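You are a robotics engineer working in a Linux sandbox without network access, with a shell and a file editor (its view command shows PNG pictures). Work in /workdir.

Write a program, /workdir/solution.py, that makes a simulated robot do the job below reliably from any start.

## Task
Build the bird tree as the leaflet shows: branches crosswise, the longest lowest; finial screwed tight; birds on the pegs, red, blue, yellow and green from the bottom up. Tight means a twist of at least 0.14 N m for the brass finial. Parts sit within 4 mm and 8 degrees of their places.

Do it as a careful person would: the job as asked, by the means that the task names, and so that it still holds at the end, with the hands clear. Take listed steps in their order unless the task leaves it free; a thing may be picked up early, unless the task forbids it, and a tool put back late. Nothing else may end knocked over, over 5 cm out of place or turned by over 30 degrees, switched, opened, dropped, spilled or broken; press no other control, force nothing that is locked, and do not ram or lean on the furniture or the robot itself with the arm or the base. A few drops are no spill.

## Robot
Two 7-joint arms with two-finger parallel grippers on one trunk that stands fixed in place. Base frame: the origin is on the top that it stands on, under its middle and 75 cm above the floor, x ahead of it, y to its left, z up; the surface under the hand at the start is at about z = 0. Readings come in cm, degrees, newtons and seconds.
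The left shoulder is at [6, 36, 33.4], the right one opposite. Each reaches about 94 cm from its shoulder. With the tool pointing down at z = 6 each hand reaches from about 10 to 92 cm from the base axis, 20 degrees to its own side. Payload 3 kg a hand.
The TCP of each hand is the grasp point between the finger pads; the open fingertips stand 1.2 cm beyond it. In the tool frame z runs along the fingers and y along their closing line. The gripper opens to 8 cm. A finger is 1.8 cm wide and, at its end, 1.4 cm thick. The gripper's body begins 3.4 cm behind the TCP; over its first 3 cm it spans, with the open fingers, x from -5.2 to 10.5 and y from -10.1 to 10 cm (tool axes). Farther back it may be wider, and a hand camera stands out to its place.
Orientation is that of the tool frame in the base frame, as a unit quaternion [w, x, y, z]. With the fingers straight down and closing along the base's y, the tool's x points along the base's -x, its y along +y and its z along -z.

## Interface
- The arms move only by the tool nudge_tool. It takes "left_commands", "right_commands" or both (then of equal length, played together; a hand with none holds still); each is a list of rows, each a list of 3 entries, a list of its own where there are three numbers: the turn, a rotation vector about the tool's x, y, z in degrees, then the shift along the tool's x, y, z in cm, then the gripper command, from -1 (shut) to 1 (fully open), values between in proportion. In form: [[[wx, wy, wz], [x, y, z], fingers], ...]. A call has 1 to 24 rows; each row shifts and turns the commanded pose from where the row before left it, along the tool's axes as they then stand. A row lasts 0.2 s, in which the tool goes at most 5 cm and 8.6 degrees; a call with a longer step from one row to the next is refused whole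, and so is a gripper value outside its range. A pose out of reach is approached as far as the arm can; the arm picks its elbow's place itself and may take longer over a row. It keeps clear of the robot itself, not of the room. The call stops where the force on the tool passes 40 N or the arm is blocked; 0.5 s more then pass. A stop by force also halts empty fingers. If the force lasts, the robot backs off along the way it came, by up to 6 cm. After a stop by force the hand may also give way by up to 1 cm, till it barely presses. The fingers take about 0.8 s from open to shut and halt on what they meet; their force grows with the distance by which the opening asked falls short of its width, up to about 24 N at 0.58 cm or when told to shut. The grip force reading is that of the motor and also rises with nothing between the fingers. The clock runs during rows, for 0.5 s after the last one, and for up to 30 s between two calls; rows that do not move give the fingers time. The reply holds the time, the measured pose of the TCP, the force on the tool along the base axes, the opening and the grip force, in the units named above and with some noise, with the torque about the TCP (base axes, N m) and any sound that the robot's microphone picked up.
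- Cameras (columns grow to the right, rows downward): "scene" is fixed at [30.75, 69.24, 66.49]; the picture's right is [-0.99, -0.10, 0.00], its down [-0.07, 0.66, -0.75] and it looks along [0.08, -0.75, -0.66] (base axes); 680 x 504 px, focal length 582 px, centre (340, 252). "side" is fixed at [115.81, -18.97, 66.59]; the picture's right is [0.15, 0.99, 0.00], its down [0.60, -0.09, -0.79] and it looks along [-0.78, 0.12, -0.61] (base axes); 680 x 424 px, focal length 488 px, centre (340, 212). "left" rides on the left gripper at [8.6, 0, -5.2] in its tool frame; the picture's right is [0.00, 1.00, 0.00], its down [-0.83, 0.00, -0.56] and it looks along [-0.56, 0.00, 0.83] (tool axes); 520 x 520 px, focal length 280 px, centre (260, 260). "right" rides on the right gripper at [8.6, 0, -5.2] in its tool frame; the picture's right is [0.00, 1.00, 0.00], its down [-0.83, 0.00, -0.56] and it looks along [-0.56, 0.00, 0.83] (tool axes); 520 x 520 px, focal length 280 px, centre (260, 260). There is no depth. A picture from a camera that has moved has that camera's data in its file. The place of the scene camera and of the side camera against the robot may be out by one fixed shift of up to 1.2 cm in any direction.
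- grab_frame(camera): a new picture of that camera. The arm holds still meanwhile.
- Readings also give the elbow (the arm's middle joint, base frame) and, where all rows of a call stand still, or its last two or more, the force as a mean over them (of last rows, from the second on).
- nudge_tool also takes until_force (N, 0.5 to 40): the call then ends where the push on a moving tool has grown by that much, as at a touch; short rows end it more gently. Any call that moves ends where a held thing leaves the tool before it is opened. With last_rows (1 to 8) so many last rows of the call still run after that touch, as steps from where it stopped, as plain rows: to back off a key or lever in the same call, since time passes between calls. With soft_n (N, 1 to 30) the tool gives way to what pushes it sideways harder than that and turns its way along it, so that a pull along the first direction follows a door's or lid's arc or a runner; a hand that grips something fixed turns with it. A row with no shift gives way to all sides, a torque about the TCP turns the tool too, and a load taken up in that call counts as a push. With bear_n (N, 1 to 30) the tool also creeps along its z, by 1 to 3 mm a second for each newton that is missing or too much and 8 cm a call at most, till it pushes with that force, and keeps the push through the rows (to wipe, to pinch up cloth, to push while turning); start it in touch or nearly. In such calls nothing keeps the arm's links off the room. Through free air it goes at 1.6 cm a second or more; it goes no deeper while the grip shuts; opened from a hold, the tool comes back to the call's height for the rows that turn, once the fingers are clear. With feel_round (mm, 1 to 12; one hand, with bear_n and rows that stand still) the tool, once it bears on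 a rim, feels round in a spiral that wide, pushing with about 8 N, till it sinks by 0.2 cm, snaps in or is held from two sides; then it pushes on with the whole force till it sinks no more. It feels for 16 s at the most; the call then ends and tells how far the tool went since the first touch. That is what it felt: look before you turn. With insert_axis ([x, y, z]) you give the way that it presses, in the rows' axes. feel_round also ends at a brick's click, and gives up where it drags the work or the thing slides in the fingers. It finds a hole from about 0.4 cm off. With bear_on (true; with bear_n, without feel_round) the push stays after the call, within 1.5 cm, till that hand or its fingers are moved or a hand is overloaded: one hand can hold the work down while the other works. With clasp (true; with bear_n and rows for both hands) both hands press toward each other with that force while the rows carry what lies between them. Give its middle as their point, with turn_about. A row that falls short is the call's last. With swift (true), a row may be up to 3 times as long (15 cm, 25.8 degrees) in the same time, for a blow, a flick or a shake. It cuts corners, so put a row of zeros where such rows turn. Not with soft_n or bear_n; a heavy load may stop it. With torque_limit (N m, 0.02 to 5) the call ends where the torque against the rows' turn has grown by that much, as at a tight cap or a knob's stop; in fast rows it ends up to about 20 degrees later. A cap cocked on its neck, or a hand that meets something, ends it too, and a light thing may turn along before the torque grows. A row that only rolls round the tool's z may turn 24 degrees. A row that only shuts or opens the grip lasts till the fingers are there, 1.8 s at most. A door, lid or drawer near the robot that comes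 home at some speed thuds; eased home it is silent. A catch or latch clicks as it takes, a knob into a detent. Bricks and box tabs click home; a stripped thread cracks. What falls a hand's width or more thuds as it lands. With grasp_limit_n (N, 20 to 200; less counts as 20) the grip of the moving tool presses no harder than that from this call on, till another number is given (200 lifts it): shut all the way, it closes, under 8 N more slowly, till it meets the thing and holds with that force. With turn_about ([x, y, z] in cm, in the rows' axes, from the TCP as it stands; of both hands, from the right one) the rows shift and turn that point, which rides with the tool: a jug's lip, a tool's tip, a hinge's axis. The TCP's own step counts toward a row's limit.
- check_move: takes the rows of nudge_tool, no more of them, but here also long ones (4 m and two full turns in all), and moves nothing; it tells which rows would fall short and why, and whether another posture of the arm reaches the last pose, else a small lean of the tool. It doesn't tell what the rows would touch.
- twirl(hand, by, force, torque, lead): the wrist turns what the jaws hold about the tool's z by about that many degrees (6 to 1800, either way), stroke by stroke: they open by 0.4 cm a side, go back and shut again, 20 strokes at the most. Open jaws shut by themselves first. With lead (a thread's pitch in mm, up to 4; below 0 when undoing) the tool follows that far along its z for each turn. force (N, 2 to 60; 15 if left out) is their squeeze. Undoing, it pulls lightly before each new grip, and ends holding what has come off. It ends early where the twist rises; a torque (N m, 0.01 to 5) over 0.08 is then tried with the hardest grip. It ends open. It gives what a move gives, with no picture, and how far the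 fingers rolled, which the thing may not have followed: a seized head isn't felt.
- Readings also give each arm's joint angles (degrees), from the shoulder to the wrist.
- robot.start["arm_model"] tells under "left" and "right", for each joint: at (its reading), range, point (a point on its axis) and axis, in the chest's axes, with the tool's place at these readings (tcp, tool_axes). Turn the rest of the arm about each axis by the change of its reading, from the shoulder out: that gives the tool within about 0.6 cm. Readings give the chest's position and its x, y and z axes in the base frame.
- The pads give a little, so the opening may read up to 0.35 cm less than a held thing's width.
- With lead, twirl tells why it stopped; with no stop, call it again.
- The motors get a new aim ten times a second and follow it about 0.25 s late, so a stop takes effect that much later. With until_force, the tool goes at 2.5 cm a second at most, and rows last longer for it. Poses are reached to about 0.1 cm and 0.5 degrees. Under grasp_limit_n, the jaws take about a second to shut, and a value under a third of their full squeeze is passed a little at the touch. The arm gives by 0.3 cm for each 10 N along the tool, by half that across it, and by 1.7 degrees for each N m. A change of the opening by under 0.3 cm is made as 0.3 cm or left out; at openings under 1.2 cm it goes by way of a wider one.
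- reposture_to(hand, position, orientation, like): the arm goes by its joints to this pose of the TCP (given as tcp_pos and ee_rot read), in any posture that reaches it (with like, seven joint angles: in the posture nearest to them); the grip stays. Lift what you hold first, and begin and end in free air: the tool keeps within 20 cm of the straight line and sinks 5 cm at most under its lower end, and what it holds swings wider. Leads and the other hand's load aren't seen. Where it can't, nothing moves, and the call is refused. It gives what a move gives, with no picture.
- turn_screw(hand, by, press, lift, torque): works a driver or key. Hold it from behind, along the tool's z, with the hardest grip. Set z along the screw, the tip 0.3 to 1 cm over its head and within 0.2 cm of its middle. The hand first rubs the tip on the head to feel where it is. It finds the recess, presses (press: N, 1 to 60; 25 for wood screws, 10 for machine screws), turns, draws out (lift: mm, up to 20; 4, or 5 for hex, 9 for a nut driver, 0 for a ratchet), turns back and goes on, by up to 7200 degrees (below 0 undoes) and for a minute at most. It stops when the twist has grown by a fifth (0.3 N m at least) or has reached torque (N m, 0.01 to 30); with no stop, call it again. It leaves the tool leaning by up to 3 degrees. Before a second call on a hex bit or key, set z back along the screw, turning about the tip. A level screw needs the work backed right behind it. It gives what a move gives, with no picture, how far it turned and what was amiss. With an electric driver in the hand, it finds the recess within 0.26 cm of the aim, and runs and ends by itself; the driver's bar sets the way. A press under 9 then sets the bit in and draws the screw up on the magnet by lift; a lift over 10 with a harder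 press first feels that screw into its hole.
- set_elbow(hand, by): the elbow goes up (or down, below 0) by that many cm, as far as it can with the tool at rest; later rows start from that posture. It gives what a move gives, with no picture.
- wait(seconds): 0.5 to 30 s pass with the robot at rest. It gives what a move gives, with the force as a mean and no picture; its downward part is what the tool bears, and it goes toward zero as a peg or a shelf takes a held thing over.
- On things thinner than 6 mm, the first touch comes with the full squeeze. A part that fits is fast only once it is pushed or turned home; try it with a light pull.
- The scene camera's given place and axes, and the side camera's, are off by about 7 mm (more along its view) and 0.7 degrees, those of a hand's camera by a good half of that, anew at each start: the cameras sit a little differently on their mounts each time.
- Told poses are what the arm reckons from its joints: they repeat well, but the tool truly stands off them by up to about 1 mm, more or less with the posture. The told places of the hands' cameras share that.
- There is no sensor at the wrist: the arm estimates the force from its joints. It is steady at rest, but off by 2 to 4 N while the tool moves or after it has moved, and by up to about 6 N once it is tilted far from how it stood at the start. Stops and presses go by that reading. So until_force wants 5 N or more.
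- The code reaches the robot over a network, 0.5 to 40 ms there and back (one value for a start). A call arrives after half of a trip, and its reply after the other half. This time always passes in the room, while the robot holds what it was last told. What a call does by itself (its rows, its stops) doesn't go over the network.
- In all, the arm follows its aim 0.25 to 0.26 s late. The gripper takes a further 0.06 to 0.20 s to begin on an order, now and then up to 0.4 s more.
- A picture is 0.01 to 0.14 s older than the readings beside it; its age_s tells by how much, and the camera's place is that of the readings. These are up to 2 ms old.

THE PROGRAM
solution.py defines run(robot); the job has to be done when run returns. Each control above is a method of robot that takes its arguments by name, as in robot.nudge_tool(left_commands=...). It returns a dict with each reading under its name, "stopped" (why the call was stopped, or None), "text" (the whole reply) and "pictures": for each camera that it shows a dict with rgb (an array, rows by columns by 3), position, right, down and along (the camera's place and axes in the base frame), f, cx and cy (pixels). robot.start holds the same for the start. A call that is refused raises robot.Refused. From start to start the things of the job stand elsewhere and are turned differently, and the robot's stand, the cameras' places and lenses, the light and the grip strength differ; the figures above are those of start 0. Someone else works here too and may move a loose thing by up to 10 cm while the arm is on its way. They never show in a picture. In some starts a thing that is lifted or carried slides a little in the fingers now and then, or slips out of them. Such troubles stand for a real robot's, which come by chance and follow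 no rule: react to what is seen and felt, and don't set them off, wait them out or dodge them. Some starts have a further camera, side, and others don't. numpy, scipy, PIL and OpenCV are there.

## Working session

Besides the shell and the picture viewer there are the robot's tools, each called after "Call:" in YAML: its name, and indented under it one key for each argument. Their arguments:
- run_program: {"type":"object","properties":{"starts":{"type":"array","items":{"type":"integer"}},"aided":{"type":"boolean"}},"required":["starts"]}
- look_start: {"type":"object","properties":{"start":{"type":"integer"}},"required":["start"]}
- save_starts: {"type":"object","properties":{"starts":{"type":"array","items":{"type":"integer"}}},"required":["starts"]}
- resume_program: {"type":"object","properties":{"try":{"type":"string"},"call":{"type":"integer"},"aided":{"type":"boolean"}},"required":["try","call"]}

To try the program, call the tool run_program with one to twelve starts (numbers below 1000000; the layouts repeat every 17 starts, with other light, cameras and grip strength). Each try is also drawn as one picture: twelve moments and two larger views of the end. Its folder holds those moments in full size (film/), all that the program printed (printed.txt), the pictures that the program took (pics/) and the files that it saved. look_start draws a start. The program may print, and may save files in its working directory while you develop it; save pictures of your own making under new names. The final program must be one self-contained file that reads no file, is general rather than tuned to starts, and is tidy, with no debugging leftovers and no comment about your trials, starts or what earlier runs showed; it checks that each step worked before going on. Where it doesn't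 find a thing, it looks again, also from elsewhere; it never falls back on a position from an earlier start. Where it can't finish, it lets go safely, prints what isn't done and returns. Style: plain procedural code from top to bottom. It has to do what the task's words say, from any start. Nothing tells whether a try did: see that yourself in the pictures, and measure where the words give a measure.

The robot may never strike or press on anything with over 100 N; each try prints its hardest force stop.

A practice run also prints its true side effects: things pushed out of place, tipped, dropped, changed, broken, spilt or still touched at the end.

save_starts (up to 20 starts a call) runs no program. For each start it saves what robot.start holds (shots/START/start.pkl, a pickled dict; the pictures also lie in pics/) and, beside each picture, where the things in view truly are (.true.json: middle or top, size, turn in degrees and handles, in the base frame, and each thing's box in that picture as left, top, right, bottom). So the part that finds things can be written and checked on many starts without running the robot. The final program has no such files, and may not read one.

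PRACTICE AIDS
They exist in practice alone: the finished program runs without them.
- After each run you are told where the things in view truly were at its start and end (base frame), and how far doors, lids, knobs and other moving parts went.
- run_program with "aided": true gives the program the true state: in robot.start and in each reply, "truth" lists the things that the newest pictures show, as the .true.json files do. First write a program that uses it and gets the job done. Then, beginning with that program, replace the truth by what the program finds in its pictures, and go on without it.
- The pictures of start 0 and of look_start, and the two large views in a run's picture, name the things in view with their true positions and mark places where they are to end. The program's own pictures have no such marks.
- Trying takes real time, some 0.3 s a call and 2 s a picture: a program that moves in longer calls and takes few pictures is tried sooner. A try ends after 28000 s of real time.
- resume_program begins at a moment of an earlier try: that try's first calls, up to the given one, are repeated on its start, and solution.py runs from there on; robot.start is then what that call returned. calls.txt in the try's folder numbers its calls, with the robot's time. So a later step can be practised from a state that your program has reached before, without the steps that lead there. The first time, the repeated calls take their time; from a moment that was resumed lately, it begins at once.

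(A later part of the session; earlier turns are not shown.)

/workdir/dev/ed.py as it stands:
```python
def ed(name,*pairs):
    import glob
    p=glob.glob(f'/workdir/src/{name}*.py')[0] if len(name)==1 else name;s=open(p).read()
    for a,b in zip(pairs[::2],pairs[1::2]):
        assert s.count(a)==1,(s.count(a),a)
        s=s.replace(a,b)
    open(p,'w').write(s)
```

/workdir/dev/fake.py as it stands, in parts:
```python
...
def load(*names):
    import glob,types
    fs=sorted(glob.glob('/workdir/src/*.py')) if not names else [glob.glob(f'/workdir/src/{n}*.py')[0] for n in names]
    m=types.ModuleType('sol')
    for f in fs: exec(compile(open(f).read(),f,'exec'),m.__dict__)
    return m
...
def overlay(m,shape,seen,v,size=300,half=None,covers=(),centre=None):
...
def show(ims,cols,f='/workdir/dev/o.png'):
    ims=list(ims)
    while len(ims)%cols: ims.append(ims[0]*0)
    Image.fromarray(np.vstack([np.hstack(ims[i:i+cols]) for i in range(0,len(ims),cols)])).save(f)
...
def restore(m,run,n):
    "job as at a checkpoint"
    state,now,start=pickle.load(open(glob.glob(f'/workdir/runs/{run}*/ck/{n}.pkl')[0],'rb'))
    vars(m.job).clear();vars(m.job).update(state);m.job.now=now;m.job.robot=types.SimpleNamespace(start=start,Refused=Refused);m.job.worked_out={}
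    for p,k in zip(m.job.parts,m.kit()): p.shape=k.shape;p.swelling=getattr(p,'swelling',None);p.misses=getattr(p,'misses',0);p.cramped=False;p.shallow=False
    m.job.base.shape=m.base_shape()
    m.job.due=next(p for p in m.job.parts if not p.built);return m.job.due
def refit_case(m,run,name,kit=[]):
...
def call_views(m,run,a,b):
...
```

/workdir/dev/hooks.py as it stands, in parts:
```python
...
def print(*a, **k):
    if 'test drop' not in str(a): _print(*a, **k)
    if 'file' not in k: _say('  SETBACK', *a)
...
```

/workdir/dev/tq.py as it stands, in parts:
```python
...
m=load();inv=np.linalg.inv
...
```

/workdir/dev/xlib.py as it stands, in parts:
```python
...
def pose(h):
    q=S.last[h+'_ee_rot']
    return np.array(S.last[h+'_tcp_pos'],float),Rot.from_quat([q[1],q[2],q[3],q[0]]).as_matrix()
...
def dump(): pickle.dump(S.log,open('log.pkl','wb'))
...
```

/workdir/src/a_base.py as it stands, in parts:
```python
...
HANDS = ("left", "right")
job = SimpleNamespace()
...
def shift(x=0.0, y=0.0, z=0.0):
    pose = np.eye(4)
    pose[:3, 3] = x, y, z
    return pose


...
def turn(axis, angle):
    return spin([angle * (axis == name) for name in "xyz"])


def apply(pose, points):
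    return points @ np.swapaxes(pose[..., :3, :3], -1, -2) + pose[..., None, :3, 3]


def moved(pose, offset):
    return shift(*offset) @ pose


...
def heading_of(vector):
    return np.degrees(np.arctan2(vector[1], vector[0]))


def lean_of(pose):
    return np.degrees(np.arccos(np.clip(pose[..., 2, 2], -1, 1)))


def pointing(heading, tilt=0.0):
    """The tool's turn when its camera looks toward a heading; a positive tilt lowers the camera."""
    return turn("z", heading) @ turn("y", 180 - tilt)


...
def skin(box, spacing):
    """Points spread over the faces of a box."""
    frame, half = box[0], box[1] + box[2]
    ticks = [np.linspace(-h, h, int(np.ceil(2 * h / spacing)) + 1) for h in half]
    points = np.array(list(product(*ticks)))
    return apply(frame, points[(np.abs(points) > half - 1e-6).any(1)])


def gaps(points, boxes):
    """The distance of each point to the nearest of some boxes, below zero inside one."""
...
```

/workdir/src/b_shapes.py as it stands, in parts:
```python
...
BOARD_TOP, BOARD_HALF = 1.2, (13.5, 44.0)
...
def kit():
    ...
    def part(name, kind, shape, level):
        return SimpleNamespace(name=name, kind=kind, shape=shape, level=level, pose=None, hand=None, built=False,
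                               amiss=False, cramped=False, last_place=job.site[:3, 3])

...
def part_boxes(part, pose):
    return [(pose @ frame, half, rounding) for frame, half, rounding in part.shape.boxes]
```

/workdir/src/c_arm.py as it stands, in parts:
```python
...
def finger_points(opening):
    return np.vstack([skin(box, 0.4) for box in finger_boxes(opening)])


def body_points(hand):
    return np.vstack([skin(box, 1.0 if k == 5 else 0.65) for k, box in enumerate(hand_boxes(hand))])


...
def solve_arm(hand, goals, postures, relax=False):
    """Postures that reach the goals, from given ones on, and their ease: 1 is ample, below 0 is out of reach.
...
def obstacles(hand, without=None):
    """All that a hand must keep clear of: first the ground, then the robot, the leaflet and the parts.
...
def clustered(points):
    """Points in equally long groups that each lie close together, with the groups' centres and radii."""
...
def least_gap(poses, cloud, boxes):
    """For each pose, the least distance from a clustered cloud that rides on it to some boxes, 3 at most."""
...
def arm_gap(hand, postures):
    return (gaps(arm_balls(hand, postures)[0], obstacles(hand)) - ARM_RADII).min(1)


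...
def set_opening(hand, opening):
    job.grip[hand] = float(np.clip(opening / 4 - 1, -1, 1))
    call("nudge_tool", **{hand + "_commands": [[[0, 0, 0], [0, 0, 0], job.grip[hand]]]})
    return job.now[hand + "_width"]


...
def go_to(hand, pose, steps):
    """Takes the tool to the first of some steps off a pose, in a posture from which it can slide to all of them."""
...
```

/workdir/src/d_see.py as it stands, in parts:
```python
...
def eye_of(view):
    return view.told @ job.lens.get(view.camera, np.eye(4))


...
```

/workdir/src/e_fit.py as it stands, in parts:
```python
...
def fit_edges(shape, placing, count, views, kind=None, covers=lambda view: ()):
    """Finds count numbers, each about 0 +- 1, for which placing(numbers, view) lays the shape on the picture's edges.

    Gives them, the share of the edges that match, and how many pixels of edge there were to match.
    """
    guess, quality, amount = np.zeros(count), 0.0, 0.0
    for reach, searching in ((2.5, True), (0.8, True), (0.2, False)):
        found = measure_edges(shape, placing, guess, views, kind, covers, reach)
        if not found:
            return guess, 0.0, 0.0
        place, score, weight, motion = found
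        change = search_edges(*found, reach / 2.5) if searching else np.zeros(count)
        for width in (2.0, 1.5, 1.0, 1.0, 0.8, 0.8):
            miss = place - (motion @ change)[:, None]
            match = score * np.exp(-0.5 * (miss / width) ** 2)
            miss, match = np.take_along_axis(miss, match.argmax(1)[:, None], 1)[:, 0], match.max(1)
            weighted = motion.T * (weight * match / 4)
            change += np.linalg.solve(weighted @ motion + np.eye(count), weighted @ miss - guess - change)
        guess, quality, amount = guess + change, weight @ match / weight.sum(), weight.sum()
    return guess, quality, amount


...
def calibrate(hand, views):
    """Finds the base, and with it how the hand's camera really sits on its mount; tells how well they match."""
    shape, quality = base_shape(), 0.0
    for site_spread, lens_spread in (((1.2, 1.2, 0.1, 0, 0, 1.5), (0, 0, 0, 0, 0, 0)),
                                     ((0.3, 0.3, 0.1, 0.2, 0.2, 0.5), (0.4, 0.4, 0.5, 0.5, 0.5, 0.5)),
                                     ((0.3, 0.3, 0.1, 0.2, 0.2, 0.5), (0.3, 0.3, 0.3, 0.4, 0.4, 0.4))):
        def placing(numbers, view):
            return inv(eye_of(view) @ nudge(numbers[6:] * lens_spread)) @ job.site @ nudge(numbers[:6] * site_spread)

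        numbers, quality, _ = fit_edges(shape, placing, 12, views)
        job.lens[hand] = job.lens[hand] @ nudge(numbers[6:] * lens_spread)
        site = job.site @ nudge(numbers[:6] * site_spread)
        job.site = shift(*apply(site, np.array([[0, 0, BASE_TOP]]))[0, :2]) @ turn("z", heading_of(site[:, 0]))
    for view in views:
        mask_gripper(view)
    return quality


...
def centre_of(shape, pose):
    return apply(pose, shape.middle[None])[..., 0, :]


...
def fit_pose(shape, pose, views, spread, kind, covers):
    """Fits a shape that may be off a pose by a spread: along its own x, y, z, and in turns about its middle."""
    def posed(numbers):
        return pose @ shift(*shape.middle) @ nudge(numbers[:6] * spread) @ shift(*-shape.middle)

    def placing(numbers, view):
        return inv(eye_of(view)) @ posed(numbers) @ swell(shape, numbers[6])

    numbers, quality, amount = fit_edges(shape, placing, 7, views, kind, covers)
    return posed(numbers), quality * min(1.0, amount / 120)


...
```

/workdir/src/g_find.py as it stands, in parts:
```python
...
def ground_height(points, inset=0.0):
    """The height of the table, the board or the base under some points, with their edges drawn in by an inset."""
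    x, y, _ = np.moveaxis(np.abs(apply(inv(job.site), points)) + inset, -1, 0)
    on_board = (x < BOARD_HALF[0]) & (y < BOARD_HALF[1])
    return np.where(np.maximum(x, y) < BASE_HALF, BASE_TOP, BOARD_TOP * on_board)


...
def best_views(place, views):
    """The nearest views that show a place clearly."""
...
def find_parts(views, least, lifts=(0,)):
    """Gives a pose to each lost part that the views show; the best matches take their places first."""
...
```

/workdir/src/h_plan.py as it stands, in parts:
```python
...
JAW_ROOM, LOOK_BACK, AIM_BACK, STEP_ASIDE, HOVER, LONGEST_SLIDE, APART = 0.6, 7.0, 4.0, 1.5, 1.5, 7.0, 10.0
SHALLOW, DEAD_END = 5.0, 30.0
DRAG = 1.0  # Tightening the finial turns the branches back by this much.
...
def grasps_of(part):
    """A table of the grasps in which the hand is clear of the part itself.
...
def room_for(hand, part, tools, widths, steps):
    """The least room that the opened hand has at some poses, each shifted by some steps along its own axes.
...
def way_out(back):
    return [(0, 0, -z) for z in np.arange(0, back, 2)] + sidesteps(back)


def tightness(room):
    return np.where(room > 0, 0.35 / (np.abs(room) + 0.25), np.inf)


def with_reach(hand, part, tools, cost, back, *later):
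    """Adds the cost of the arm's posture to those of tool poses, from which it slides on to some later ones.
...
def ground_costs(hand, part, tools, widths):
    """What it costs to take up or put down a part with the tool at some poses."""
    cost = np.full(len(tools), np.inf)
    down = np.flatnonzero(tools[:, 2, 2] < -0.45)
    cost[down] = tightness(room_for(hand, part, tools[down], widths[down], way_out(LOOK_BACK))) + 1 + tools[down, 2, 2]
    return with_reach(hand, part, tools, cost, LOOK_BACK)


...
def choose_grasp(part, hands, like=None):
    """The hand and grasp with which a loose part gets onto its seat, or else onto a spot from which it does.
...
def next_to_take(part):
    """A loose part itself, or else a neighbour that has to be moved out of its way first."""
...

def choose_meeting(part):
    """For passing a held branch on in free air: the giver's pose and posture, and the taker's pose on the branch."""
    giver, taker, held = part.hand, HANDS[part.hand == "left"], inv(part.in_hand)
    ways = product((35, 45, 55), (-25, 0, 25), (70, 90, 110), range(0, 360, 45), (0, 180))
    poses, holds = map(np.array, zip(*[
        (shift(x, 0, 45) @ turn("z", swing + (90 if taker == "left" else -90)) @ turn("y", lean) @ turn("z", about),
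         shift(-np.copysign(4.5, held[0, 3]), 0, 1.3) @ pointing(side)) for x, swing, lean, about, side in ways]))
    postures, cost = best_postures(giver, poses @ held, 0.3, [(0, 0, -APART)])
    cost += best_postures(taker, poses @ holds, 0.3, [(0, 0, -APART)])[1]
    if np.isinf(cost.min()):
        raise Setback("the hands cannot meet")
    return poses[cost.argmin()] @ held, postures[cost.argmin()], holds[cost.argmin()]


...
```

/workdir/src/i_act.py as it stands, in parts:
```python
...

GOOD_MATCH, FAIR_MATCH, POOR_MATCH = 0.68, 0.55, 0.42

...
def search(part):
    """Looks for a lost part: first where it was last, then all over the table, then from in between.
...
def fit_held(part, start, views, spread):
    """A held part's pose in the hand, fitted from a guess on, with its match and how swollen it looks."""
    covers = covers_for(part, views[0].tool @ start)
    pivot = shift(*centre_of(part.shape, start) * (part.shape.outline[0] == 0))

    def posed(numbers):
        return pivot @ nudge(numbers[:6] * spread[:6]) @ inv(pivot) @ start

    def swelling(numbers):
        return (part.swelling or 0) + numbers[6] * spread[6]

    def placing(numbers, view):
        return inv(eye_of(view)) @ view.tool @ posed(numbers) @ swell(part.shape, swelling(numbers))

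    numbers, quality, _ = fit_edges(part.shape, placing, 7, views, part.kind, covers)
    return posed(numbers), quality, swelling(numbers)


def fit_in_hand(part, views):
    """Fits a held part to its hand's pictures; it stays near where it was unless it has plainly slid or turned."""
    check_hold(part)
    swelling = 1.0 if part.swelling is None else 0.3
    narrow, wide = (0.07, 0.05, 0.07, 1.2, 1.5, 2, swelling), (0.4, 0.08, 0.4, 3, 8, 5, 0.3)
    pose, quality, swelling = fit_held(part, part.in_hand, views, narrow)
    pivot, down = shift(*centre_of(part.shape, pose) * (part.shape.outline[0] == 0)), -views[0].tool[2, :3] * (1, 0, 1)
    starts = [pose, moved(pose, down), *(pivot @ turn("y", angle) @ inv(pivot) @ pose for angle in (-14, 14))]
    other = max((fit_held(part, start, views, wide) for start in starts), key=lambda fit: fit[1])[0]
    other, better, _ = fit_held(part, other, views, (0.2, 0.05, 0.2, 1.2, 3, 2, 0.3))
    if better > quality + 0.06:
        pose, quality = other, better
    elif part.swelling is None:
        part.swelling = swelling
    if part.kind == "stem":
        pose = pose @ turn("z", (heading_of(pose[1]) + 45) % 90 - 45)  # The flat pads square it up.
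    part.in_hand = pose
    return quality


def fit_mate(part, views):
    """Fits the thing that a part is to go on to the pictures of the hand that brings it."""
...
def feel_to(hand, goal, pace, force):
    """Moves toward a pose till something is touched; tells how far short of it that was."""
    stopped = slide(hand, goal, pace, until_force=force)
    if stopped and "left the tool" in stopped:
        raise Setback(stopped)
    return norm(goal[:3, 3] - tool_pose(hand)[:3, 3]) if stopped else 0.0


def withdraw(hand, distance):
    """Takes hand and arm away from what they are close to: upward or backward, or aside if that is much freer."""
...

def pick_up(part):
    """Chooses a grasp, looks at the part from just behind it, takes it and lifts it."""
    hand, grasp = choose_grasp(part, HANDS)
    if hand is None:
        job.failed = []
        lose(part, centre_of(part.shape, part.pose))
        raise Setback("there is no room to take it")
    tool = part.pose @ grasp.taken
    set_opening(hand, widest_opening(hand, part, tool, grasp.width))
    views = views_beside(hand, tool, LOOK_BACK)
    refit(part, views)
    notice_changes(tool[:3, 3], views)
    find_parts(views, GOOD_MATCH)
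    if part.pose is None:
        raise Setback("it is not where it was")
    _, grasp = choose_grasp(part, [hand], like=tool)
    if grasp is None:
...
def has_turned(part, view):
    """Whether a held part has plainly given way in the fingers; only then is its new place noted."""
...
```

View /workdir/dev/o.png

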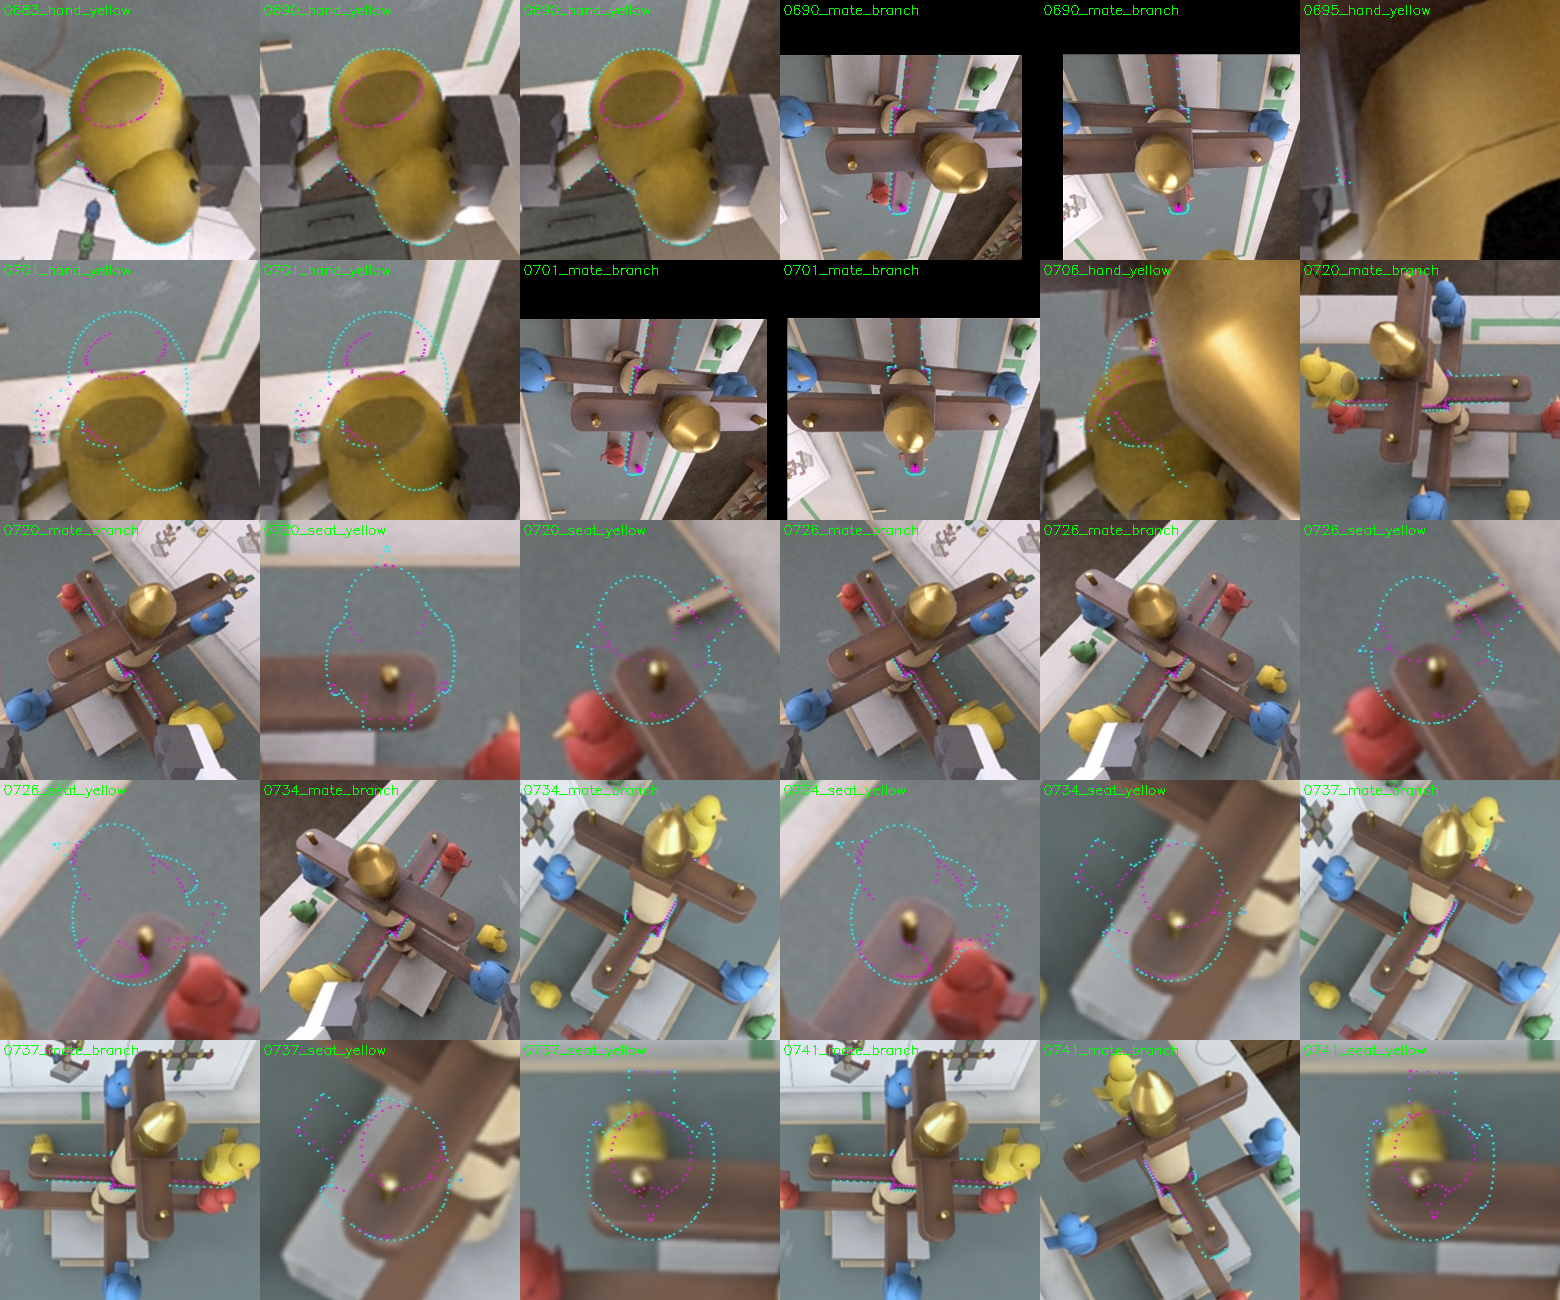

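```bash
cd /workdir/dev && sed -n '/^def \(restore\|refit_case\|call_views\)/,/^$/p' fake.py | head -70; cd ..; python - <<'E'
import glob,re,collections,numpy as np
Q=collections.defaultdict(list)
for f in sorted(glob.glob('runs/0[34]*_start*/log.txt')):
    if int(f[5:8])<35: continue
    L=open(f).read().split('\n');name=None
    for i,l in enumerate(L):
        g=re.search(r'=== (.*?) (\[|lost)',l)
        if g: name=g.group(1)
        g=re.search(r'\[(\d+) .*in hand q([\d.]+) w\S+ d\[(.*?)\] r\[(.*?)\]',l)
        if g:
            kind='bird' if 'bird' in name else 'branch' if 'branch' in name else name.split()[0]
            ph='hover' if 'mate q' in L[i+1] else 'low' if 'feel' in L[i-1] and any('mate q' in x for x in L[max(0,i-4):i]) else 'other'
            Q[kind,ph].append((float(g.group(2)),f[5:-8],g.group(1),g.group(3)))
for k in sorted(Q):
    q=np.array([x[0] for x in Q[k]]);print(k,len(q),np.percentile(q,[0,1,5,50]).round(2),[x[:3] for x in sorted(Q[k])[:3]])
E
```

```text
def restore(m,run,n):
    "job as at a checkpoint"
    state,now,start=pickle.load(open(glob.glob(f'/workdir/runs/{run}*/ck/{n}.pkl')[0],'rb'))
    vars(m.job).clear();vars(m.job).update(state);m.job.now=now;m.job.robot=types.SimpleNamespace(start=start,Refused=Refused);m.job.worked_out={}
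    for p,k in zip(m.job.parts,m.kit()): p.shape=k.shape;p.swelling=getattr(p,'swelling',None);p.misses=getattr(p,'misses',0);p.cramped=False;p.shallow=False
    m.job.base.shape=m.base_shape()
    m.job.due=next(p for p in m.job.parts if not p.built);return m.job.due
def refit_case(m,run,name,kit=[]):
    "job as at a kept fit; gives the part, the views and the record"
    D=pickle.load(open(glob.glob(f'/workdir/runs/{run}*/fits/{name}*.pkl')[0],'rb'));J=m.job
    for k in ('site','lens','cast','leaflet','now'): setattr(J,k,D[k])
    if not kit: kit+=m.kit()
    J.parts=[types.SimpleNamespace(shape=k.shape,**p) for k,p in zip(kit,D['parts'])]
    J.base=types.SimpleNamespace(kind=None,shape=m.base_shape(),pose=D['base'],seat=J.site)
    V=[types.SimpleNamespace(**{**v,'rgb':(v['rgb'] if v['rgb'].ndim==3 else cv2.imdecode(v['rgb'],1)).astype(np.float32),'kinds':{}}) for v in D['views']]
    return J.parts[D['index']],V,D
def call_views(m,run,a,b):
    "the hand pictures of calls a..b of a run as views (job must be restored)"
    d=glob.glob(f'/workdir/runs/{run}*')[0]
    calls=[int(l.split()[0]) for l in open(d+'/calls.txt') if 'grab_frame' in l]
    pics=sorted([f for f in glob.glob(d+'/pics/*.png') if not f.split('/')[-1].startswith('000')],key=lambda f:int(f.split('/')[-1].split('_')[0]))
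    out=[]
    for c,f in zip(calls,pics):
        cam=f.split('_')[-1][:-4]
        if a<=c<=b and cam in m.HANDS:
            p=json.load(open(f[:-4]+'.json'));p['rgb']=np.array(Image.open(f).convert('RGB'))
            R=np.stack([p['right'],p['down'],p['along']],1)@m.CAMERA_MOUNT[:3,:3].T
            m.job.now[cam+'_tcp_pos']=p['position']-R@m.CAMERA_MOUNT[:3,3]-{'left':np.array([.08,-.055,0]),'right':np.array([-.07,-.06,.03])}[cam]*0
            v=m.as_view(cam,p);v.call=c;out.append(v)
    return out
('bird', 'hover') 471 [0.14 0.54 0.61 0.7 ] [(0.14, '049_start145', '701'), (0.44, '044_start126', '401'), (0.5, '035_start95', '448')]
('bird', 'low') 464 [0.   0.   0.56 0.69] [(0.0, '035_start85', '377'), (0.0, '035_start86', '453'), (0.0, '035_start88', '461')]
('bird', 'other') 565 [0.48 0.57 0.61 0.7 ] [(0.48, '040_start115', '601'), (0.54, '049_start148', '715'), (0.55, '048_start143', '872')]
('branch', 'hover') 270 [0.14 0.5  0.54 0.67] [(0.14, '039_start104', '311'), (0.2, '039_start106', '475'), (0.47, '035_start86', '302')]
('branch', 'low') 266 [0.17 0.5  0.55 0.69] [(0.17, '039_start104', '316'), (0.29, '039_start106', '480'), (0.49, '035_start86', '307')]
('branch', 'other') 297 [0.41 0.52 0.57 0.69] [(0.41, '049_start151', '464'), (0.42, '049_start151', '481'), (0.47, '035_start86', '297')]
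('finial', 'hover') 58 [0.66 0.67 0.71 0.82] [(0.66, '048_start123', '500'), (0.68, '040_start115', '347'), (0.7, '040_start119', '332')]
('finial', 'low') 58 [0.6  0.62 0.67 0.77] [(0.6, '040_start115', '352'), (0.64, '048_start123', '505'), (0.67, '035_start85', '344')]
('finial', 'other') 86 [0.5  0.52 0.55 0.84] [(0.5, '035_start93', '344'), (0.52, '044_start130', '326'), (0.54, '035_start89', '341')]
('spacer', 'hover') 268 [0.39 0.57 0.59 0.7 ] [(0.39, '044_start126', '102'), (0.55, '039_start102', '273'), (0.56, '040_start110', '163')]
('spacer', 'low') 263 [0.54 0.57 0.59 0.7 ] [(0.54, '039_start102', '278'), (0.55, '048_start141', '271'), (0.56, '048_start142', '217')]
('spacer', 'other') 283 [0.52 0.55 0.6  0.71] [(0.52, '039_start102', '269'), (0.54, '039_start102', '161'), (0.55, '040_start119', '266')]
('stem', 'hover') 72 [0.51 0.51 0.55 0.73] [(0.51, '040_start114', '75'), (0.51, '044_start124', '74'), (0.53, '048_start124', '97')]
('stem', 'low') 39 [0.51 0.52 0.57 0.72] [(0.51, '044_start124', '79'), (0.53, '040_start120', '81'), (0.58, '035_start85', '79')]
('stem', 'other') 100 [0.39 0.47 0.51 0.66] [(0.39, '044_start123', '91'), (0.47, '044_start129', '70'), (0.48, '040_start121', '69')]
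```

```bash
cd /workdir/dev && grep -n "\[311 \|\[316 " -B3 -A6 ../runs/039_start104/log.txt | cut -c1-170 | head -30; cat > t_145.py <<'E'
from tq import *
p=restore(m,'049_start145',697);J=m.job;J.due=p;J.failed=[];J.worked_out={}
p.hand=None;p.pose=None;p.amiss=False
for h in m.HANDS: J.now[h+'_joint angles']=J.rest[h];J.now[h+'_width']=5.3
V=call_views(m,'049_start145',742,758)
m.find_parts(V,0.55,lifts=(0,1.2))
P=inv(J.site)@p.pose;print(P, m.centre_of(p.shape,P), m.lean_of(P))
pickle.dump(p.pose,open('pose145.pkl','wb'))
g=m.grasps_of(p)
for cr in (False,True):
  p.cramped=cr
  for h in m.HANDS:
    T=p.pose@g.taken;d=T[:,2,2]<-.45
    r0=m.room_for(h,p,T[d],g.width[d],[(0,0,0)]);r=m.room_for(h,p,T[d],g.width[d],m.way_out(7))
    c=m.ground_costs(h,p,T,g.width)
    print(cr,h,d.sum(),(r0>0).sum(),(r>0).sum(),np.isfinite(c).sum())
    for t,w,rr in list(zip(T[d][r0>0],g.width[d][r0>0],r[r0>0]))[:12]:
        t=inv(J.site)@t;print('    ',t[:3,3],'z',t[:3,2],'y',t[:3,1],w,rr.round(2))
vs=m.best_views(m.centre_of(p.shape,p.pose),V)
show([overlay(m,p.shape,inv(m.eye_of(v))@p.pose,v,400,half=8) for v in vs],3)
E
OMP_NUM_THREADS=1 python t_145.py
```

```text
139-[306 472s]   SETBACK 15 cm branch: the right arm fell short
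140-[307 473s]   mount
141-[307 473s]   seat (0.0 0.0 17.2 h-89 t-18 r-1) drop 3.0
142:[311 478s]   in hand q0.14 w4.8 d[-0.02 -0.05 -0.01] r[-1.63 -1.34 -2.7 ] 
143:[311 478s]   mate q0.68 d[ 0.03  0.01 -0.  ] r[-0.04  0.8   1.55] 
144:[311 478s]   seat (-0.1 0.0 17.2 h-91 t-20 r-3) drop 3.0
145-[315 486s]   feel (-0.1 0.0 21.6 h-91 t-20 r-3) short 0.00 off [-0.06  0.03 -0.  ] F [-1.4, 0.2, 0.4] w4.8
146:[316 486s]   in hand q0.17 w4.8 d[-0.01  0.01 -0.11] r[-0.19 -0.39 -0.59] 
147-[317 488s]   feel (-0.1 0.0 20.2 h-91 t-20 r-3) short 0.00 off [-0.03 -0.05 -0.05] F [-0.4, -0.6, 0.0] w4.8
148-[323 494s]   mate q0.63 d[0.02 0.02 0.03] r[-0.64  0.13 -1.44] 
149-[323 494s]   seated False q0.11 d[-0.01  0.01 -0.25] r[ 3.12 -0.99 -3.1 ] 
150-[325 497s]   mate q0.64 d[0.01 0.   0.  ] r[-0.04 -0.14 -0.28] 
151-[325 497s]   seated False q0.12 d[-0.22 -0.14 -0.06] r[-0.7  -1.04  1.91] 
152-[328 501s]   mate q0.63 d[ 0.   -0.01  0.03] r[-0.15 -0.08  1.49] 
[[ 0.08 -0.05 -1.   -6.93]
 [ 0.24 -0.97  0.07 -6.61]
 [-0.97 -0.24 -0.06  2.63]
 [ 0.    0.    0.    1.  ]] [-8.42 -6.5   2.54] 93.52909749544582
False left 1834 8 3 0
     [-8.48 -6.49  3.1 ] z [ 0.65 -0.06 -0.75] y [-0.07 -1.    0.02] 2.75 -0.1
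     [-8.41 -6.49  3.15] z [ 0.55 -0.05 -0.83] y [-0.07 -1.    0.02] 2.75 0.03
     [-8.61 -6.48  2.89] z [ 0.65 -0.06 -0.75] y [-0.07 -1.    0.02] 2.75 -0.32
     [-8.57 -6.49  2.92] z [ 0.55 -0.05 -0.83] y [-0.07 -1.    0.02] 2.75 0.09
     [-8.77 -6.46  3.43] z [ 0.65 -0.06 -0.75] y [-0.07 -1.    0.02] 2.75 -0.18
     [-8.65 -6.47  3.53] z [ 0.55 -0.05 -0.83] y [-0.07 -1.    0.02] 2.75 0.16
     [-8.33 -6.61  3.46] z [ 0.66  0.05 -0.75] y [-0.06 -0.99 -0.11] 2.75 -0.12
     [-8.33 -6.5   3.46] z [ 0.65 -0.06 -0.75] y [-0.07 -1.    0.02] 2.75 -0.16
False right 1834 4 0 0
     [-8.48 -6.49  3.1 ] z [ 0.65 -0.06 -0.75] y [-0.07 -1.    0.02] 2.75 -0.16
     [-8.61 -6.48  2.89] z [ 0.65 -0.06 -0.75] y [-0.07 -1.    0.02] 2.75 -0.38
     [-8.78 -6.58  3.43] z [ 0.66  0.05 -0.75] y [-0.06 -0.99 -0.11] 2.75 -0.28
     [-8.77 -6.46  3.43] z [ 0.65 -0.06 -0.75] y [-0.07 -1.    0.02] 2.75 -0.24
True left 1834 12 4 0
     [-8.25 -6.51  2.83] z [ 0.65 -0.06 -0.75] y [-0.07 -1.    0.02] 2.75 -0.26
     [-8.21 -6.51  2.86] z [ 0.55 -0.05 -0.83] y [-0.07 -1.    0.02] 2.75 0.04
     [-8.48 -6.56  3.09] z [ 0.66  0.05 -0.75] y [-0.06 -0.99 -0.11] 2.75 -0.28
     [-8.48 -6.49  3.1 ] z [ 0.65 -0.06 -0.75] y [-0.07 -1.    0.02] 2.75 -0.32
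     [-8.41 -6.49  3.15] z [ 0.55 -0.05 -0.83] y [-0.07 -1.    0.02] 2.75 0.18
     [-8.61 -6.48  2.89] z [ 0.65 -0.06 -0.75] y [-0.07 -1.    0.02] 2.75 -0.17
     [-8.57 -6.49  2.92] z [ 0.55 -0.05 -0.83] y [-0.07 -1.    0.02] 2.75 0.24
     [-8.78 -6.58  3.43] z [ 0.66  0.05 -0.75] y [-0.06 -0.99 -0.11] 2.75 -0.37
     [-8.77 -6.46  3.43] z [ 0.65 -0.06 -0.75] y [-0.07 -1.    0.02] 2.75 -0.03
     [-8.65 -6.47  3.53] z [ 0.55 -0.05 -0.83] y [-0.07 -1.    0.02] 2.75 0.31
     [-8.33 -6.61  3.46] z [ 0.66  0.05 -0.75] y [-0.06 -0.99 -0.11] 2.75 -0.36
     [-8.33 -6.5   3.46] z [ 0.65 -0.06 -0.75] y [-0.07 -1.    0.02] 2.75 -0.01
True right 1834 9 1 0
     [-8.25 -6.51  2.83] z [ 0.65 -0.06 -0.75] y [-0.07 -1.    0.02] 2.75 -0.09
     [-8.48 -6.56  3.09] z [ 0.66  0.05 -0.75] y [-0.06 -0.99 -0.11] 2.75 -0.04
     [-8.48 -6.49  3.1 ] z [ 0.65 -0.06 -0.75] y [-0.07 -1.    0.02] 2.75 -0.01
     [-8.61 -6.48  2.89] z [ 0.65 -0.06 -0.75] y [-0.07 -1.    0.02] 2.75 -0.23
     [-8.79 -6.7   3.41] z [ 0.67  0.15 -0.73] y [-0.05 -0.97 -0.24] 2.75 -0.21
     [-8.78 -6.58  3.43] z [ 0.66  0.05 -0.75] y [-0.06 -0.99 -0.11] 2.75 -0.13
     [-8.77 -6.46  3.43] z [ 0.65 -0.06 -0.75] y [-0.07 -1.    0.02] 2.75 -0.09
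     [-8.33 -6.61  3.46] z [ 0.66  0.05 -0.75] y [-0.06 -0.99 -0.11] 2.75 -0.12
     [-8.33 -6.5   3.46] z [ 0.65 -0.06 -0.75] y [-0.07 -1.    0.02] 2.75 0.05
```

View /workdir/dev/o.png

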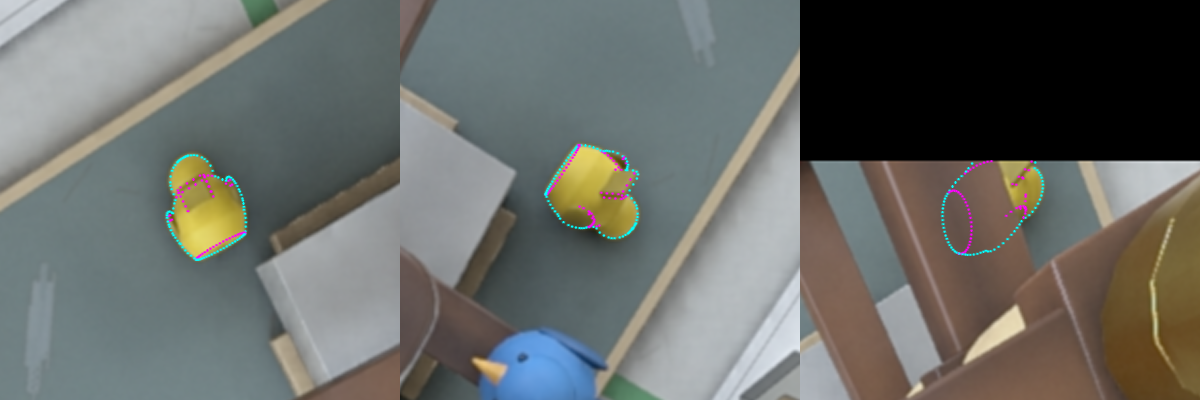

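```bash
cd /workdir && grep -c "no room to take" runs/0[2-4]*_start*/printed.txt | grep -v ":0"; echo; cat runs/0[2-4][0-9]_start*/printed.txt | sed -E 's/^[^:]*: //; s/[0-9]+(\.[0-9])?/N/g' | sort | uniq -c | sort -rn | head -30; cat dev/x_drop.py dev/xlib.py | head -60
```

```text
runs/020_start58/printed.txt:1
runs/020_start68/printed.txt:1
runs/023_start75/printed.txt:1
runs/035_start85/printed.txt:2
runs/035_start94/printed.txt:21
runs/039_start104/printed.txt:20
runs/048_start136/printed.txt:4
runs/049_start145/printed.txt:20

     74 The bird tree is built.
     70 there is no room to take it
     37 it lies otherwise than it did
     24 it would not go on
     22 the left arm refused a move
     21 no free way for the left arm
     18 no free way for the right arm
     17 the jaws closed to N cm instead of N cm
     13 it is not where it was
     12 it cannot go on as it is held
     11 the hand met something on its way
     11 stopped (right hand): the held thing left the tool; the commanded pose is now the measured one
     10 stopped in row N (right hand): the held thing left the tool; the commanded pose is now the measured one
     10 finial, first red bird, second red bird, first blue bird, second blue bird, first yellow bird, second yellow bird, first green bird, second green bird.
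      9 N
      8 the right arm fell short
      7 jN at jN=N False [ N  N.    N  N.   -N  N -N] []
      7 end of the test.
      6 it is not seen in its place
      5 True []
      4 there is no room to put it down
      4 jN at jN=N False [ N  N   N  N  -N  N -N] []
      4 B (N, N, N)  [ N.  N.  -N.  N. -N.  N. -N.] [] []
      4 A (N, N, N)  [ N.  N.  -N.  N. -N.  N. -N.] [] []
      3 the N cm branch could not be put on.
      3 j N -N True [   N.  -N.   N.  N. -N.  -N.  -N.] back True [   N.  -N.   N.  N. -N.  -N.  -N.]
      3 [NN, -NN, NN]
      3 B (N, -N, N)  [ N.  N.  -N.  N. -N.  N. -N.] [] []
      3 A (N, -N, N)  [ N.  N.  -N.  N. -N.  N. -N.] [] []
      2 the left forearm leant on something, up to N N

# ======== practice: let go of carried parts now and then, to exercise the recovery
_rng = np.random.default_rng(int.from_bytes(_os.urandom(4), 'little')); _dropped = set(); _LIMIT = 4500
@_wrap('travel')
def _(f, hand, goal, end):
    part = next((p for p in job.parts if p.hand == hand), None)
    if part is not None and part.name not in _dropped:
        _dropped.add(part.name)
        way = find_way(hand, posture(hand), end)
        if way is not None and _rng.random() < (0.45 if part.kind in BIRD_COLOURS else 0.75):
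            job.moving = hand; qs = np.vstack([np.linspace(a, b, 30) for a, b in zip([posture(hand), *way], way)]); T = arm_axes(hand, qs)[2]
            gone = np.cumsum(np.r_[0, norm(np.diff(T[:, :3, 3], axis=0), axis=1)]); k = np.searchsorted(gone, _rng.uniform(0, 16)); k = min(k, len(qs) - 1)
            for stop in way[:k // 30]: reposture(hand, arm_axes(hand, stop[None])[2][0], stop)
            reposture(hand, T[k], qs[k])
            _say('  DROP', part.name, (inv(job.site) @ T[k] @ part.in_hand)[:3, 3], 'lean', lean_of(T[k] @ part.in_hand).round())
            set_opening(hand, part.width + 0.9); call('wait', seconds=1); set_opening(hand, 0)
            raise Setback('test drop')
    return f(hand, goal, end)
import numpy as np, time, pickle, os
from scipy.spatial.transform import Rotation as Rot
DOWN=np.array([[-1.,0,0],[0,1,0],[0,0,-1]])
class S: pass
def Rz(a): return Rot.from_euler('z',a,degrees=True).as_matrix()
def Ry(a): return Rot.from_euler('y',a,degrees=True).as_matrix()
def Rx(a): return Rot.from_euler('x',a,degrees=True).as_matrix()
def ori(yaw,tilt=0):
    "tilt>0: fingers point forward (away from the camera side), camera on top"
    return Rz(yaw)@Ry(-tilt)@DOWN
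def init(robot):
    S.r=robot; S.last=robot.start; S.g={'left':1.,'right':1.}; S.log=[]
def pose(h):
    q=S.last[h+'_ee_rot']
    return np.array(S.last[h+'_tcp_pos'],float),Rot.from_quat([q[1],q[2],q[3],q[0]]).as_matrix()
def rows_to(p0,R0,p1,R1,g,step=4.5,ang=8):
    rv=Rot.from_matrix(R0.T@R1).as_rotvec()
    n=int(max(1,np.ceil(np.linalg.norm(p1-p0)/step),np.ceil(np.degrees(np.linalg.norm(rv))/ang)))
    rows=[];R=R0
    for i in range(n):
        rows.append([np.degrees(rv/n).tolist(),(R.T@(p1-p0)/n).tolist(),g])
        R=R@Rot.from_rotvec(rv/n).as_matrix()
    return rows
def go(h,p,R=None,g=None,step=4.5,ang=8,**kw):
    p0,R0=pose(h)
    if R is None: R=R0
    if g is not None: S.g[h]=g
    rows=rows_to(p0,R0,np.array(p,float),R,S.g[h],step,ang)
    for i in range(0,len(rows),24):
        t=time.time()
        S.last=S.r.nudge_tool(**{h+'_commands':rows[i:i+24]},**kw)
        if S.last['stopped']: print('STOP',S.last['stopped'][:75]); break
    p2,R2=pose(h)
    print(h[0],'go',np.round(p,2),'err',np.round(p2-p,2),round(np.degrees(Rot.from_matrix(R2.T@R).magnitude()),2),'F',S.last[h+'_ft_force'],'w',S.last[h+'_width'],'t',S.last['time'])
    return S.last
def grip(h,g,**kw):
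    S.g[h]=g
    S.last=S.r.nudge_tool(**{h+'_commands':[[[0,0,0],[0,0,0],g]]},**kw)
    print(h,'grip',g,'w',S.last[h+'_width'],S.last[h+'_gripper_force'],S.last['stopped'],S.last[h+'_ft_force'])
def snap(cam,tag=''):
    t=time.time()
    r=S.r.grab_frame(camera=cam)
```

```bash
cd /workdir/dev && cat > e3.py <<'E'
from ed import ed
ed('h','''def choose_meeting(part):''','''def pushes(part):
    """Tool poses just behind a loose part, the ways in which they can push it, and how shut in it would then lie."""
    middle, boxes, things = centre_of(part.shape, part.pose), part_boxes(part, part.pose), obstacles("left", part)
    body = np.vstack([skin(box, 1) for box in boxes]) + (0, 0, 0.6)
    aims = product(range(0, 360, 30), range(-45, 31, 15), (-25, 0, 25))
    turns = np.array([pointing(heading, tilt) @ turn("x", roll) @ shift(z=-0.6) for heading, tilt, roll in aims])
    lowest = apply(turns, finger_points(0))[..., 2].min(1)
    for way in (turn("z", heading)[:3, 0] for heading in range(0, 360, 20)):
        gap = gaps(body + np.arange(PUSH + 1)[:, None, None] * way, things).min(1)
        goal = (middle + PUSH * way) * (1, 1, 0)
        if gap.min() > min(gap[0], 0.3) - 0.1 and apply(inv(job.site), goal[None])[0, 0] < BOARD_HALF[0] + 4:
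            shut_in = -np.minimum(gaps(goal + [(0, 0, 3), (0, 0, 9), (0, 0, 15)], things[2:]), 10).mean()
            shut_in += 3 * (ground_height(goal[None], 3) != ground_height(goal[None], -3))[0]
            rim = 0.2 * (gaps(middle - np.outer(np.arange(0, 14, 0.2), way), boxes) > 0).argmax()
            for behind in (1.3, 1.9, 2.5):
                tools = moved(turns, middle - (rim + behind) * way)
                tools[:, 2, 3] += ground_height(middle[None]) + 0.3 - lowest - middle[2]
                yield from ((tool, PUSH * way, shut_in + behind) for tool in tools)


def choose_push(part):
    """The hand and the poses between which its shut fingers push a part toward the open; no hand if none can."""
    best, found = (np.inf, None, None, None), list(pushes(part))
    for hand in HANDS if found else ():
        starts, ways, cost = map(np.array, zip(*found))
        own = clustered(np.vstack([finger_points(0), body_points(hand)]))
        room = np.min([least_gap(starts @ shift(z=-back), own, part_boxes(part, part.pose)) for back in (0, 2, 4)], 0)
        for share, steps in ((0, way_out(LOOK_BACK)), (0.3, [(0, 0, 0)]), (0.6, [(0, 0, 0)]), (1, way_out(AIM_BACK))):
            ends, some = starts.copy(), np.flatnonzero(room > 0.1)
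            ends[:, :3, 3] += share * ways
            room[some] = np.minimum(room[some], room_for(hand, part, ends[some], np.zeros(len(some)), steps))
        cost = with_reach(hand, part, starts, cost + 3 * tightness(room - 0.1), LOOK_BACK, ends)
        best = min(best, (cost.min(), hand, starts[cost.argmin()], ends[cost.argmin()]), key=lambda option: option[0])
    return best[1:]


def choose_meeting(part):''',
'SHALLOW, DEAD_END = 5.0, 30.0','SHALLOW, DEAD_END, PUSH = 5.0, 30.0, 7.0')
ed('b','amiss=False, cramped=False,','amiss=False, cramped=False, misses=0,')
ed('i','''def pick_up(part):''','''def push_aside(part):
    """Pushes a part toward the open with the shut fingers, if there is room for that."""
    hand, start, end = choose_push(part)
    if hand is not None:
        set_opening(hand, 0)
        go_to(hand, start, [(0, 0, -LOOK_BACK), (inv(start) @ end)[:3, 3]])
        if feel_to(hand, start, 0.5, 7) < 0.35:
            feel_to(hand, end, 0.4, 7)
            part.pose = moved(part.pose, (job.aim[hand] - start)[:3, 3])
        withdraw(hand, AIM_BACK)


def pick_up(part):''',
'''    if hand is None:
        job.failed = []
''','''    if hand is None:
        part.misses += 1
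        if part.misses > 1:
            push_aside(part)
        job.failed = []
''',
'''    numbers, quality, _ = fit_edges(part.shape, placing, 7, views, part.kind, covers)
    return posed(numbers), quality, swelling(numbers)''','''    numbers, quality, amount = fit_edges(part.shape, placing, 7, views, part.kind, covers)
    return posed(numbers), quality * min(1.0, amount / 400), swelling(numbers)''',
'''    fit_in_hand(part, views)
    fit_mate(part, views)
''','''    if fit_in_hand(part, views) < NO_MATCH:
        return False
    fit_mate(part, views)
''',
'GOOD_MATCH, FAIR_MATCH, POOR_MATCH = 0.68, 0.55, 0.42','GOOD_MATCH, FAIR_MATCH, POOR_MATCH, NO_MATCH = 0.68, 0.55, 0.42, 0.33')
E
PYTHONPATH=. python e3.py && cat > t_145b.py <<'E'
from tq import *
p=restore(m,'049_start145',697);J=m.job;J.due=p;J.failed=[];J.worked_out={}
p.hand=None;p.pose=pickle.load(open('pose145.pkl','rb'));p.cramped=True
for h in m.HANDS: J.now[h+'_joint angles']=J.rest[h];J.now[h+'_width']=5.3
def desc(T):
    T=inv(J.site)@T
    return f"({T[0,3]:.1f} {T[1,3]:.1f} {T[2,3]:.1f} z{T[:3,2]} y{T[:3,1]})"
for k in range(3):
    t=time.time();h,a,b=m.choose_push(p);print(h,time.time()-t)
    if h is None: break
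    print(desc(a),desc(b));p.pose=m.moved(p.pose,(b-a)[:3,3]*0.8);q=m.next_to_take(p);print(q.name,p.cramped, m.choose_grasp(q,m.HANDS)[0])
    if not p.cramped: break
E
OMP_NUM_THREADS=1 python t_145b.py
cat > t_amt.py <<'E'
from tq import *
import collections
A=collections.defaultdict(list)
fe=m.fit_edges
for run in ('049_start145','049_start151','049_start149'):
  for f in sorted(glob.glob(f'/workdir/runs/{run}/fits/*_hand.pkl')):
    p,V,D=refit_case(m,run,os.path.basename(f)[:-4]);got=[]
    m.fit_edges=lambda *a,**k:(got.append(fe(*a,**k)),got[-1])[1]
    m.fit_held(p,p.in_hand,V,(0.07,0.05,0.07,1.2,1.5,2,.3));A['bird' if p.kind in m.BIRD_COLOURS else p.kind].append(round(got[0][2]/len(V)))
for k in A: print(k,sorted(A[k])[:8],np.median(A[k]))
E
OMP_NUM_THREADS=1 python t_amt.py
```

```text
None 3.110853910446167
stem [277, 293, 294, 321, 352, 352, 494, 523] 352.0
spacer [461, 461, 461, 466, 472, 476, 477, 477] 502.0
branch [610, 618, 634, 639, 645, 650, 650, 650] 774.5
finial [166, 166, 169, 175, 178, 179, 179, 210] 178.5
bird [170, 267, 292, 323, 360, 363, 369, 369] 441.0
```

```bash
cd /workdir/dev && cat > e4.py <<'E'
from ed import ed
ed('e','''    Gives them, the share of the edges that match, and how many pixels of edge there were to match.
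    """
    guess, quality, amount = np.zeros(count), 0.0, 0.0
''','''    Gives them and the share of the edges that match, which counts for less where few edges show.
    """
    guess, quality = np.zeros(count), 0.0
''','return guess, 0.0, 0.0','return guess, 0.0',
'''        guess, quality, amount = guess + change, weight @ match / weight.sum(), weight.sum()
    return guess, quality, amount''','''        guess, quality = guess + change, weight @ match / max(weight.sum(), 120)
    return guess, quality''',
'numbers, quality, _ = fit_edges(shape, placing, 12, views)','numbers, quality = fit_edges(shape, placing, 12, views)',
'''    numbers, quality, amount = fit_edges(shape, placing, 7, views, kind, covers)
    return posed(numbers), quality * min(1.0, amount / 120)''','''    numbers, quality = fit_edges(shape, placing, 7, views, kind, covers)
    return posed(numbers), quality''')
ed('i','''    numbers, quality, amount = fit_edges(part.shape, placing, 7, views, part.kind, covers)
    return posed(numbers), quality * min(1.0, amount / 400), swelling(numbers)''','''    numbers, quality = fit_edges(part.shape, placing, 7, views, part.kind, covers)
    return posed(numbers), quality, swelling(numbers)''')
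E
PYTHONPATH=. python e4.py; cat > t_145c.py <<'E'
from tq import *
p,V,D=refit_case(m,'049_start145','0695_hand');P=p.in_hand;print(m.has_turned(p,V[0]),m.fit_in_hand(p,V),(p.in_hand-P)[:3,3])
p=restore(m,'049_start145',697);J=m.job;J.due=p;J.failed=[];J.worked_out={}
p.hand=None;p.pose=pickle.load(open('pose145.pkl','rb'));p.cramped=True
for h in m.HANDS: J.now[h+'_joint angles']=J.rest[h];J.now[h+'_width']=5.3
found=list(m.pushes(p));starts,ways,cost=map(np.array,zip(*found));print(len(found),sorted({(round(m.heading_of(w)),round(c,1)) for w,c in zip(ways,cost)})[::3])
part=p
for hand in m.HANDS:
    own=m.clustered(np.vstack([m.finger_points(0),m.body_points(hand)]))
    room=np.min([m.least_gap(starts@m.shift(z=-back),own,m.part_boxes(part,part.pose)) for back in (0,2,4)],0);print(hand,(room>.1).sum())
    for share, steps in ((0,[(0,0,0)]),(0, m.way_out(7)), (0.3, [(0, 0, 0)]), (0.6, [(0, 0, 0)]), (1, m.way_out(4))):
        ends, some = starts.copy(), np.flatnonzero(room > 0.1)
        ends[:, :3, 3] += share * ways
        room[some] = np.minimum(room[some], m.room_for(hand, part, ends[some], np.zeros(len(some)), steps));print(share,(room>.1).sum())
    ok=np.flatnonzero(room>.1)
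    for k in ok[::max(1,len(ok)//12)]:
        T=inv(J.site)@starts[k];q,e=m.solve_arm(hand,starts[k][None],[m.EASY_POSTURE],relax=True)
        print('   ',round(m.heading_of(ways[k])),T[:3,3],T[:3,2],T[:3,1],room[k].round(2),e.round(2),m.arm_gap(hand,q).round(1))
E
OMP_NUM_THREADS=1 python t_145c.py
```

```text
False 0.35900258985876676 [ 0.    0.04 -0.02]
7776 [(-160, np.float64(-2.0)), (-140, np.float64(-3.0)), (-120, np.float64(-4.1)), (-100, np.float64(-6.8)), (-80, np.float64(-5.5)), (-60, np.float64(-3.7)), (-40, np.float64(-2.2)), (100, np.float64(-0.6)), (120, np.float64(1.2)), (140, np.float64(0.2)), (160, np.float64(-0.7)), (180, np.float64(-1.2))]
left 4492
0 60
0 41
0.3 14
0.6 7
1 1
    100 [ -7.7  -10.83   3.35] [-0.01  0.48 -0.88] [-0.55  0.73  0.41] 0.23 [-1.] [-3.3]
right 4492
0 54
0 42
0.3 13
0.6 7
1 1
    100 [ -7.7  -10.83   3.35] [-0.01  0.48 -0.88] [-0.55  0.73  0.41] 0.2 [2.43] [4.5]
```

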